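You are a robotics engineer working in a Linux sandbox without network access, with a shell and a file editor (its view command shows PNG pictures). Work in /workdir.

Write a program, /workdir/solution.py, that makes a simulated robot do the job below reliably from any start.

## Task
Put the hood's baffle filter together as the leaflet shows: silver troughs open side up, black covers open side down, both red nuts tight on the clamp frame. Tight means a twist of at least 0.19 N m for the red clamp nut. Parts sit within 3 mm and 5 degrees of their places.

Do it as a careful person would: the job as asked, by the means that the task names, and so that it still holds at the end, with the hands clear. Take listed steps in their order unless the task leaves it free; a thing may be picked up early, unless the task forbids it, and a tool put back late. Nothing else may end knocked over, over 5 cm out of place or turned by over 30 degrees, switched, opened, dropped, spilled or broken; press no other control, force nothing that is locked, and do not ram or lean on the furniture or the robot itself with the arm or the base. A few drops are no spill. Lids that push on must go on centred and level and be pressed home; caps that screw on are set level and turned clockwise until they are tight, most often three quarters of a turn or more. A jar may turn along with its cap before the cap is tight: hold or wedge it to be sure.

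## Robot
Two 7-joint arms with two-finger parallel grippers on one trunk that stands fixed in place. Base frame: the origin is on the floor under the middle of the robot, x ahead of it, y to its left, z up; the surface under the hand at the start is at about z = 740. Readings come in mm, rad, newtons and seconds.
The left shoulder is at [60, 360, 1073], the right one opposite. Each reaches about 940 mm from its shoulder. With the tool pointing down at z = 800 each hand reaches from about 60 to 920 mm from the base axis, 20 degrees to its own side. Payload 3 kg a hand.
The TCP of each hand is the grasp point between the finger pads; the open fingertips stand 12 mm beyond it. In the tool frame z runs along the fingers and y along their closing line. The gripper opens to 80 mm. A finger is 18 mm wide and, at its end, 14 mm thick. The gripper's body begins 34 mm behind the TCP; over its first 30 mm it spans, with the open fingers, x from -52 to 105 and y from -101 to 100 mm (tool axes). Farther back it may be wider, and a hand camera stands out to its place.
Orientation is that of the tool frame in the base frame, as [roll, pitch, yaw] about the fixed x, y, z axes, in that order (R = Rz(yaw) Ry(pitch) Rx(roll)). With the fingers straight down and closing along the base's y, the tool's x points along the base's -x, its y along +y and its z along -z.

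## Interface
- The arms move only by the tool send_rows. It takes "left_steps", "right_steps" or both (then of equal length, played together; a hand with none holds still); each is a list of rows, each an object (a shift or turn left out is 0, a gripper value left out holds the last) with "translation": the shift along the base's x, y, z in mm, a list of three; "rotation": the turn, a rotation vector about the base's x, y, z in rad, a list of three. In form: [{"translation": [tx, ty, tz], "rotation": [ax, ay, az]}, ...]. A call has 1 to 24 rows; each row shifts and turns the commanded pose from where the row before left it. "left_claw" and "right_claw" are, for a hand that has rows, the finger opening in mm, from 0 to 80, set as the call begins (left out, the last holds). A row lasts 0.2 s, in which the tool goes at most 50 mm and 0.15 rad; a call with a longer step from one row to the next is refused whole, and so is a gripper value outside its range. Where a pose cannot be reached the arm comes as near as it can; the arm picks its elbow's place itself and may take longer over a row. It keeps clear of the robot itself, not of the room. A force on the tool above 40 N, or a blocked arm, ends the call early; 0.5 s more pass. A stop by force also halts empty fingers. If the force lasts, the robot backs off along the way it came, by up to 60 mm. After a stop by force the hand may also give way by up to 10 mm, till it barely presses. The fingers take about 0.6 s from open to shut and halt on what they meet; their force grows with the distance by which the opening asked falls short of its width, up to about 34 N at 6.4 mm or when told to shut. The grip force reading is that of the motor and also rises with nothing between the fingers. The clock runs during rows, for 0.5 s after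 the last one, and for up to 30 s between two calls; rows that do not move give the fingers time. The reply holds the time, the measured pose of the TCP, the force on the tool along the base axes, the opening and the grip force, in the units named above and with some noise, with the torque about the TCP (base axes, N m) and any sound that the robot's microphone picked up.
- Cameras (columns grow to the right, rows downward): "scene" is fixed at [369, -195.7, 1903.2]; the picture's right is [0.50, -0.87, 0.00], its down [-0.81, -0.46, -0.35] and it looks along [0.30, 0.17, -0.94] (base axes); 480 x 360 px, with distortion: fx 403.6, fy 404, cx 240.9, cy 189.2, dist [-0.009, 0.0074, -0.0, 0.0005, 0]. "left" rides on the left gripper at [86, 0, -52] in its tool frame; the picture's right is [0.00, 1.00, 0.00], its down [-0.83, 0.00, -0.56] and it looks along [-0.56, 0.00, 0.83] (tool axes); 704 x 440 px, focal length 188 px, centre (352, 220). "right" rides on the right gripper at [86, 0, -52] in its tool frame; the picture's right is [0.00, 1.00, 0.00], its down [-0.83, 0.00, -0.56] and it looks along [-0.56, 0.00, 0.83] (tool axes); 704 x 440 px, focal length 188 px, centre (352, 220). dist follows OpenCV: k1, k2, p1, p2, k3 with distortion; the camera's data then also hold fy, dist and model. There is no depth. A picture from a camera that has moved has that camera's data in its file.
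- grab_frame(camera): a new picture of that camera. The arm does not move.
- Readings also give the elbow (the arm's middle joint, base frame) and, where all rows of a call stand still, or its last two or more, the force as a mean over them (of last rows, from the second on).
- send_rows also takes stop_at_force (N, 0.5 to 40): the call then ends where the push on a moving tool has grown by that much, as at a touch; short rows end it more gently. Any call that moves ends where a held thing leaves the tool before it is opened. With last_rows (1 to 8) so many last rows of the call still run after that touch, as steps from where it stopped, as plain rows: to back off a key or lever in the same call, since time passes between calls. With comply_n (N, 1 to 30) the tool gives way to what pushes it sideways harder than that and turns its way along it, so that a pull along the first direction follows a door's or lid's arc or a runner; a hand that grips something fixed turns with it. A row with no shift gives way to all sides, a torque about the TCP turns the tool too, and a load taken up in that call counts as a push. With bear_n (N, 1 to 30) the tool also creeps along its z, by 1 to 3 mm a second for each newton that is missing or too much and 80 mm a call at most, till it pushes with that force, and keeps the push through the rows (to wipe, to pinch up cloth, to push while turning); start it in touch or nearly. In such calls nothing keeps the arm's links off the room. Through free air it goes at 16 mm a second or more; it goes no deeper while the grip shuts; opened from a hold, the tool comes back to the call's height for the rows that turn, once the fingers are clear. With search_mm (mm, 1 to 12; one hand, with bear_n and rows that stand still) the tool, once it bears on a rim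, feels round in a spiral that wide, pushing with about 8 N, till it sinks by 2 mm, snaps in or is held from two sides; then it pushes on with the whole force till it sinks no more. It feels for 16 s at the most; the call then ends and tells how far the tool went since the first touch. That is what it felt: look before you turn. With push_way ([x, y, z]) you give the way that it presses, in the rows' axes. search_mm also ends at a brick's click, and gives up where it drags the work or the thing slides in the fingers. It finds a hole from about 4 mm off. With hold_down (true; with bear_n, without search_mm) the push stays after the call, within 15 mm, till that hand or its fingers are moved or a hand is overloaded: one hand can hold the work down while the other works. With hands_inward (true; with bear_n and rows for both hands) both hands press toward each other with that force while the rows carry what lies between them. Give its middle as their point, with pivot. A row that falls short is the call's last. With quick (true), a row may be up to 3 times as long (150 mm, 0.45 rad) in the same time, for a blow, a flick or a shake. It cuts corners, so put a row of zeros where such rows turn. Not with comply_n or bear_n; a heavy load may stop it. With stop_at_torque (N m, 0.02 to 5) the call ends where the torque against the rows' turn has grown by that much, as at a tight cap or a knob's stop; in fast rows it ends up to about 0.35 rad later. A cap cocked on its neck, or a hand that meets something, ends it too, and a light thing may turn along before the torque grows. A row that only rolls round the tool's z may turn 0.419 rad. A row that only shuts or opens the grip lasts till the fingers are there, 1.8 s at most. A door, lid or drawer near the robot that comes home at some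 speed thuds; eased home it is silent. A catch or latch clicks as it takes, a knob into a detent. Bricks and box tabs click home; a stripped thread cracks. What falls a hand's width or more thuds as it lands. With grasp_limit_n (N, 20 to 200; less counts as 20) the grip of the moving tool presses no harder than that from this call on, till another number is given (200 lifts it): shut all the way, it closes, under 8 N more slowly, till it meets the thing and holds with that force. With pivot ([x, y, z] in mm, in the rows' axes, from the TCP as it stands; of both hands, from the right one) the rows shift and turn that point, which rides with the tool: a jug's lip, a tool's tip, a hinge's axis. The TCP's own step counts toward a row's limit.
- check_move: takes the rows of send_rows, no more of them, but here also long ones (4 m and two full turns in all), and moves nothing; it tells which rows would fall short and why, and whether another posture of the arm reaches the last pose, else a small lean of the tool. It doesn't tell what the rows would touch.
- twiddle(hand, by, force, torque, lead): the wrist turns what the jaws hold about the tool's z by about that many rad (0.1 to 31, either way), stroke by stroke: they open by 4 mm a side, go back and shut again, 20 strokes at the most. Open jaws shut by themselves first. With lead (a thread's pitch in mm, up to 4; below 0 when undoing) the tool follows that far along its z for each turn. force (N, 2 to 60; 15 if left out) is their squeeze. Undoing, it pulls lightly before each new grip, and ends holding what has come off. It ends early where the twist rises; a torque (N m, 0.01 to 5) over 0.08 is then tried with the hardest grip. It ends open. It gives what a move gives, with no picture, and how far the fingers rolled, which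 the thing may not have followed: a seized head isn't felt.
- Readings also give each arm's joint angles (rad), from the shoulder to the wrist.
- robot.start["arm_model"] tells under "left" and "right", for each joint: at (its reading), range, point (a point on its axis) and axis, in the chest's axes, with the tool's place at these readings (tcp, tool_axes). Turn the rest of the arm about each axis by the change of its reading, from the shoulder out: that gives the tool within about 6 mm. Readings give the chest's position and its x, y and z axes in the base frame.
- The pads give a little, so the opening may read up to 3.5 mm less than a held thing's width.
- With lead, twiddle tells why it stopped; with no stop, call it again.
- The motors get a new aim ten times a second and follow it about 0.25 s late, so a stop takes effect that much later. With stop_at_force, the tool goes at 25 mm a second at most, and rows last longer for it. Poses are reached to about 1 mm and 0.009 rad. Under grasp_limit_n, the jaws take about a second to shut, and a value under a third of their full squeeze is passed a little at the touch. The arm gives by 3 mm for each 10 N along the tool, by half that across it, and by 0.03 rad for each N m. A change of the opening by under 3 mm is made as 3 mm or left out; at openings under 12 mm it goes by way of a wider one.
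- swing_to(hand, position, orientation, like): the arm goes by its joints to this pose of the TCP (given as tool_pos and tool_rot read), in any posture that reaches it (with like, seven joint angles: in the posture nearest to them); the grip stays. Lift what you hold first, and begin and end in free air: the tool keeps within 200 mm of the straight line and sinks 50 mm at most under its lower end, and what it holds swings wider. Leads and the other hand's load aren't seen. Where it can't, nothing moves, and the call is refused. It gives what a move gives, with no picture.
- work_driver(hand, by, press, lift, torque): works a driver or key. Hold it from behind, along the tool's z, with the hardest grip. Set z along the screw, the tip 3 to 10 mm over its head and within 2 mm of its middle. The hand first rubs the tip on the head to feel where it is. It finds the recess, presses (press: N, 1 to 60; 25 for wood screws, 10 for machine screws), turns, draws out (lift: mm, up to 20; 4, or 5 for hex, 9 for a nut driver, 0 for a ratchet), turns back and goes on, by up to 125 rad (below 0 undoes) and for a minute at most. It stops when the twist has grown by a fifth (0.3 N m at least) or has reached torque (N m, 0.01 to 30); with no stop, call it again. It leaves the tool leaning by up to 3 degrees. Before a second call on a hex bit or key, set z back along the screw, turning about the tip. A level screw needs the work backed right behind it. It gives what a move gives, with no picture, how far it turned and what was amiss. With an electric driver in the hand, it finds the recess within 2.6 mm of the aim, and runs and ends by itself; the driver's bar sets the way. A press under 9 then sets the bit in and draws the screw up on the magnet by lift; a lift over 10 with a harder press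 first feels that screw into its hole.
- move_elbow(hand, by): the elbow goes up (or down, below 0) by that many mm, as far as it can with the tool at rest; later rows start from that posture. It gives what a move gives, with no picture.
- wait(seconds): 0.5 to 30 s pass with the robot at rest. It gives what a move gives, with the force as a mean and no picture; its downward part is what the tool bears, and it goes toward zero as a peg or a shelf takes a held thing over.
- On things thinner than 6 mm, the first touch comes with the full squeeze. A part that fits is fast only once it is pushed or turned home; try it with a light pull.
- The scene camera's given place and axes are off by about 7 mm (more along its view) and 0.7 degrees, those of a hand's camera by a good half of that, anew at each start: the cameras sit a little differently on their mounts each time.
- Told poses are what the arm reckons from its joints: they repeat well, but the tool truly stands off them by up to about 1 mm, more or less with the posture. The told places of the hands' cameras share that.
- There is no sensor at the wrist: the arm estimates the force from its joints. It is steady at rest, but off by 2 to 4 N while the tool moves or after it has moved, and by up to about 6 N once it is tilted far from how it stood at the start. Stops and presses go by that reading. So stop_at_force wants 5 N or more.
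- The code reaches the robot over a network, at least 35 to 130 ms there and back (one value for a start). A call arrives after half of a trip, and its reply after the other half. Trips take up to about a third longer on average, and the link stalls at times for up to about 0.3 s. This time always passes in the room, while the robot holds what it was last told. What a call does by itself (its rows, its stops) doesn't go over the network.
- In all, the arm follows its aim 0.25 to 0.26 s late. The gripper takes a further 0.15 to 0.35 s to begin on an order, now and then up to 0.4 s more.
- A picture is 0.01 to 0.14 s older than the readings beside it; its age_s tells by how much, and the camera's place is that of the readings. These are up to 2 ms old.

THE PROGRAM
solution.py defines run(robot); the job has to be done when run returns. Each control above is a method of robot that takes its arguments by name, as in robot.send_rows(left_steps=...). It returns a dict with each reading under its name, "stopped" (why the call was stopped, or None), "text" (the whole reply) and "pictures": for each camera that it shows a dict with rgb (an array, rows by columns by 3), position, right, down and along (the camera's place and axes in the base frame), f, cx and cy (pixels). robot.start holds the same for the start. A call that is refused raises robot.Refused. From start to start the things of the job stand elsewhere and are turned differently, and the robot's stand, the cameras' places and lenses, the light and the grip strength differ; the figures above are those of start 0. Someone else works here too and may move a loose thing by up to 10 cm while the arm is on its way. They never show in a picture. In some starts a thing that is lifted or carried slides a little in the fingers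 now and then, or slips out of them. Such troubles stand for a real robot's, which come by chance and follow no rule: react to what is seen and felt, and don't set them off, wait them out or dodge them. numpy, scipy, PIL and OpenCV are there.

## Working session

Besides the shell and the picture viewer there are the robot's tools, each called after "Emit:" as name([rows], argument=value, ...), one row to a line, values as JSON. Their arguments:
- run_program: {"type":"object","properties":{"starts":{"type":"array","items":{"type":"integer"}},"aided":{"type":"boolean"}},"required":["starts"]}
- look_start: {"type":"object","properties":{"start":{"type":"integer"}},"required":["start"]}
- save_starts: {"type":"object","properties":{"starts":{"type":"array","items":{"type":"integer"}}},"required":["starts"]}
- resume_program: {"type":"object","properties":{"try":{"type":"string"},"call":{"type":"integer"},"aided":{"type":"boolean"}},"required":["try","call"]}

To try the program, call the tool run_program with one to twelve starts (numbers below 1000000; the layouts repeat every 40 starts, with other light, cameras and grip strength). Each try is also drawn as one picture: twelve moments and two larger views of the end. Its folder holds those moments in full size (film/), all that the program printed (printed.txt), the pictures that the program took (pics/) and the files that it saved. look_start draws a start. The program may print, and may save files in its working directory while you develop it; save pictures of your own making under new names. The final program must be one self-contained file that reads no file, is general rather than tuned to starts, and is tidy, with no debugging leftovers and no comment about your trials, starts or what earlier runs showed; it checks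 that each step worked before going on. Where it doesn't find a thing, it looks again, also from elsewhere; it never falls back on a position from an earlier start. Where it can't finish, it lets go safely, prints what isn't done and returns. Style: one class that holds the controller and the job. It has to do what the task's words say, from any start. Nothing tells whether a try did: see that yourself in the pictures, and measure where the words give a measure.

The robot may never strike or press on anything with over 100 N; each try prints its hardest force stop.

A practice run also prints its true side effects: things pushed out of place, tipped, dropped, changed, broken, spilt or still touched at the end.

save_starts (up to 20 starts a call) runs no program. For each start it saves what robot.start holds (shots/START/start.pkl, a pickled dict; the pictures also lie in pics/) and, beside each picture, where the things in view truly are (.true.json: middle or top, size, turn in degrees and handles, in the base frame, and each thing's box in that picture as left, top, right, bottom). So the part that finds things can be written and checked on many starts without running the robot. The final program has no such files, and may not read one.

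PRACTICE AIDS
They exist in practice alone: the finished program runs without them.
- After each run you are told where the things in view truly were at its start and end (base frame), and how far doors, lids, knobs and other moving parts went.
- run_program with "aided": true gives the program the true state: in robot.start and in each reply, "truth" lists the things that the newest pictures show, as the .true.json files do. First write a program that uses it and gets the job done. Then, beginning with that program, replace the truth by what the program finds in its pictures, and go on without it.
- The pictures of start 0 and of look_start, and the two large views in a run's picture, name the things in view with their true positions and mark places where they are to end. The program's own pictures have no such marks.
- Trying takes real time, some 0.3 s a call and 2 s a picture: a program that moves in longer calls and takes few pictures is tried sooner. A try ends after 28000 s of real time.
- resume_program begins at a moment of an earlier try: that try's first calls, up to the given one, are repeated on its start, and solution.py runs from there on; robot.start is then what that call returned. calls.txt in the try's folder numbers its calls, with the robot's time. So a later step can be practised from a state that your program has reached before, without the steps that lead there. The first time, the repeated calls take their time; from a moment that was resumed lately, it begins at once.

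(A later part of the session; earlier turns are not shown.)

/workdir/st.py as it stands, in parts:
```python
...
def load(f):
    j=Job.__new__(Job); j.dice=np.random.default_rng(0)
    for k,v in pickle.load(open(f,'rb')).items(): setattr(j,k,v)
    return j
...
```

View /workdir/v/s232.png

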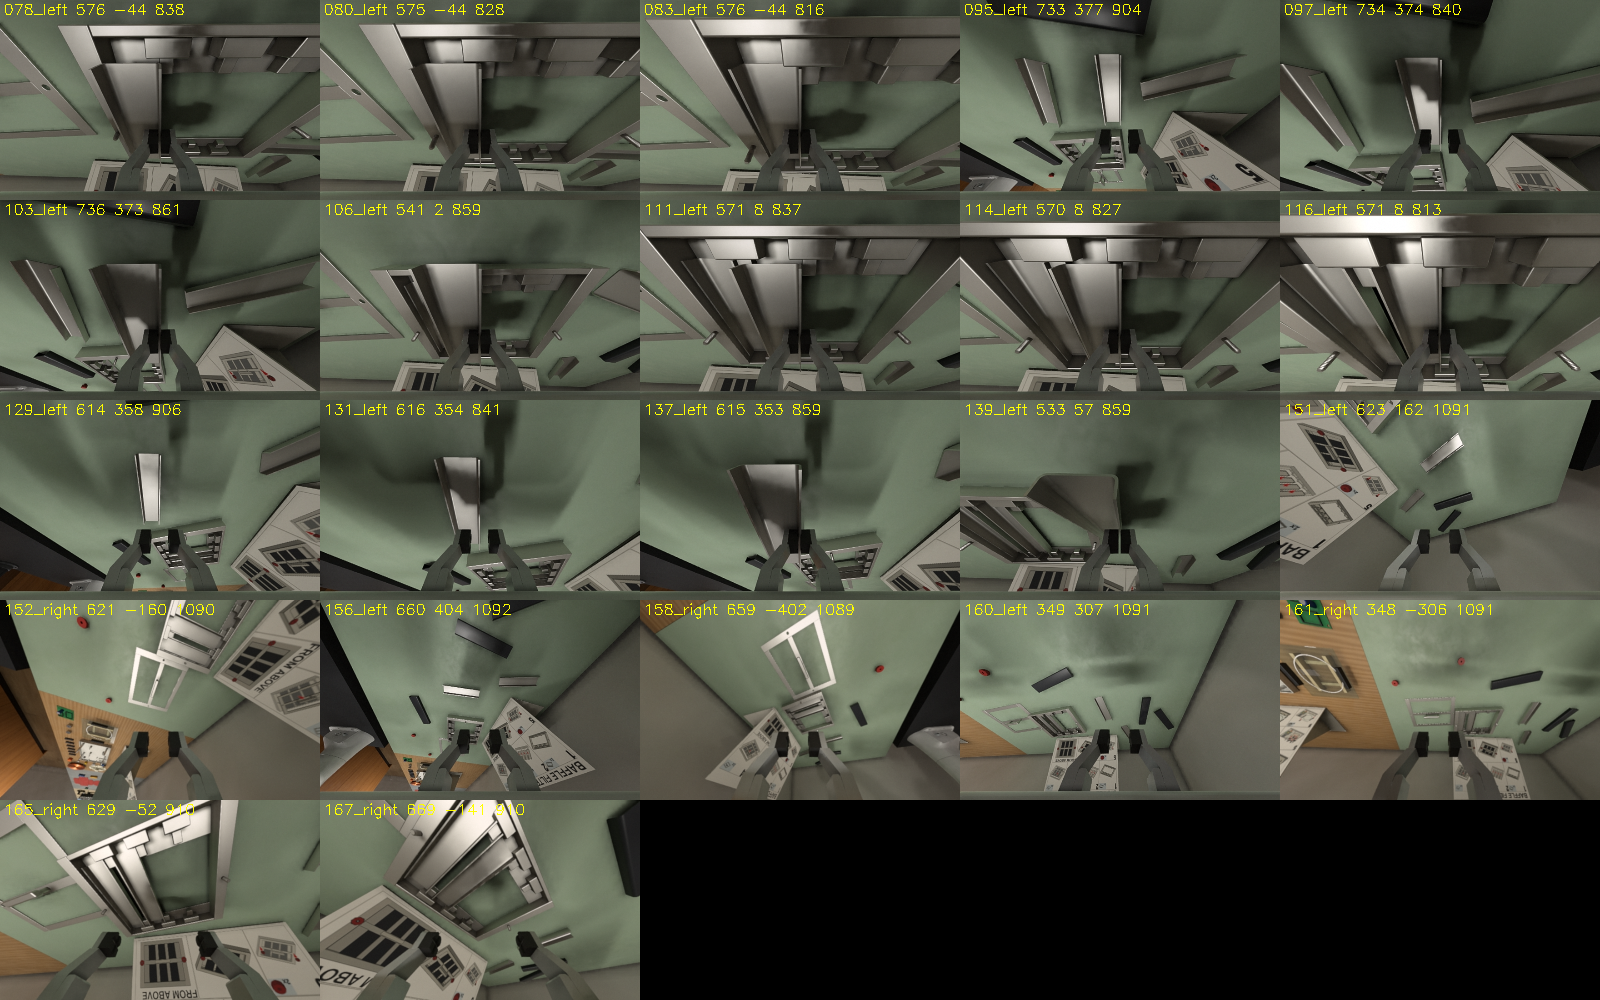

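Emit:
resume_program(try="047_start234", call=928, aided=true)

```text
start 234: the program ran to its end; ended at 1556 s after 527 calls; force stops 0; side effects: none; picture: runs/048_start234/film.png
truly, at the start (base frame, mm): filter frame middle [684.0, -10.0, 760.0], turned -92.0 degrees; silver trough middle [509.0, 308.0, 747.0], turned -174.0 degrees; silver trough middle [637.0, 256.0, 747.0], turned -20.0 degrees; silver trough middle [730.0, 222.0, 747.0], turned 5.0 degrees; silver trough middle [809.0, 224.0, 747.0], turned 2.0 degrees; black cover middle [842.0, 357.0, 747.0], turned 79.0 degrees; black cover middle [656.0, 488.0, 747.0], turned 130.0 degrees; black cover middle [448.0, -24.0, 747.0], turned 14.0 degrees; clamp frame middle [716.0, -281.0, 756.0], turned -85.0 degrees; red clamp nut middle [636.0, -515.0, 747.0], turned 30.0 degrees; red clamp nut middle [700.0, -490.0, 747.0], turned -48.0 degrees; baffle filter leaflet middle [953.0, -48.0, 873.0], turned -90.0 degrees
truly, at the end (base frame, mm): filter frame middle [684.0, -8.0, 760.0], turned -93.0 degrees; silver trough middle [680.0, -89.0, 751.0], turned -93.0 degrees; silver trough middle [686.0, 19.0, 751.0], turned -93.0 degrees; silver trough middle [689.0, 73.0, 751.0], turned 87.0 degrees; silver trough middle [683.0, -35.0, 751.0], turned 87.0 degrees; black cover middle [682.0, -62.0, 758.0], turned 87.0 degrees; black cover middle [684.0, -8.0, 758.0], turned 87.0 degrees; black cover middle [688.0, 46.0, 758.0], turned -93.0 degrees; clamp frame middle [684.0, -9.0, 781.0], turned 87.0 degrees; red clamp nut middle [678.0, -119.0, 776.0], turned 33.0 degrees; baffle filter leaflet middle [953.0, -48.0, 873.0], turned -90.0 degrees
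end state (75.0, [689.0, 103.0, 776.0], -93.0)
end state (122.0, [678.0, -118.0, 776.0], -93.0)
```

```bash
cd /workdir; cp core.py solution.py; cmp solution.py runs/047_start235/solution.py && echo same; python - <<'P'
import pickle,numpy as np
R=pickle.load(open('runs/048_start234/rec.pkl','rb'))
for k in (0,1):
    r=[x for x in R if x[0]==k]; a0=r[1][2][0]
    print('nut',k,'grip',r[0][4:])
    print(' angle short of the end state',[round((x[2][0]-a0+180)%360-180) for x in r if x[1]=='truth'][-10:])
    B=np.array([x[3] for x in r if x[1]=='back']).reshape(6,16); O=np.array([x[3] for x in r if x[1]=='on']).reshape(6,16)
    base=np.r_[B[1:,9:].ravel(),O[1:,:7].ravel()].mean()
    print(' on',(O[1:].mean(0)-base).round(2)); print(' more',(np.array([x[3] for x in r if x[1]=='more'])-base).round(2))
P
```

```text
same
nut 0 grip (24.8, 33.1)
 angle short of the end state [-1, 0, 20, 43, 66, 44, 21, 3, -1, -3]
 on [-0.03 -0.01  0.06  0.01  0.04  0.07  0.05  0.12  0.2   0.19  0.33  0.31
  0.28  0.27  0.14  0.11]
 more [0.16 0.32 0.18 0.08 0.11 0.05 0.14 0.32 0.19 0.06 0.11 0.22]
nut 1 grip (24.5, 33.0)
 angle short of the end state [7, 24, 47, 71, 94, 71, 48, 26, 8, 4]
 on [-0.03  0.05 -0.06 -0.03 -0.04 -0.08  0.    0.03  0.01  0.04  0.03  0.16
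  0.18  0.21  0.29  0.35]
 more [ 0.13  0.36  0.24 -0.16  0.4   0.53  0.39  0.29  0.06  0.22  0.42  0.02]
```

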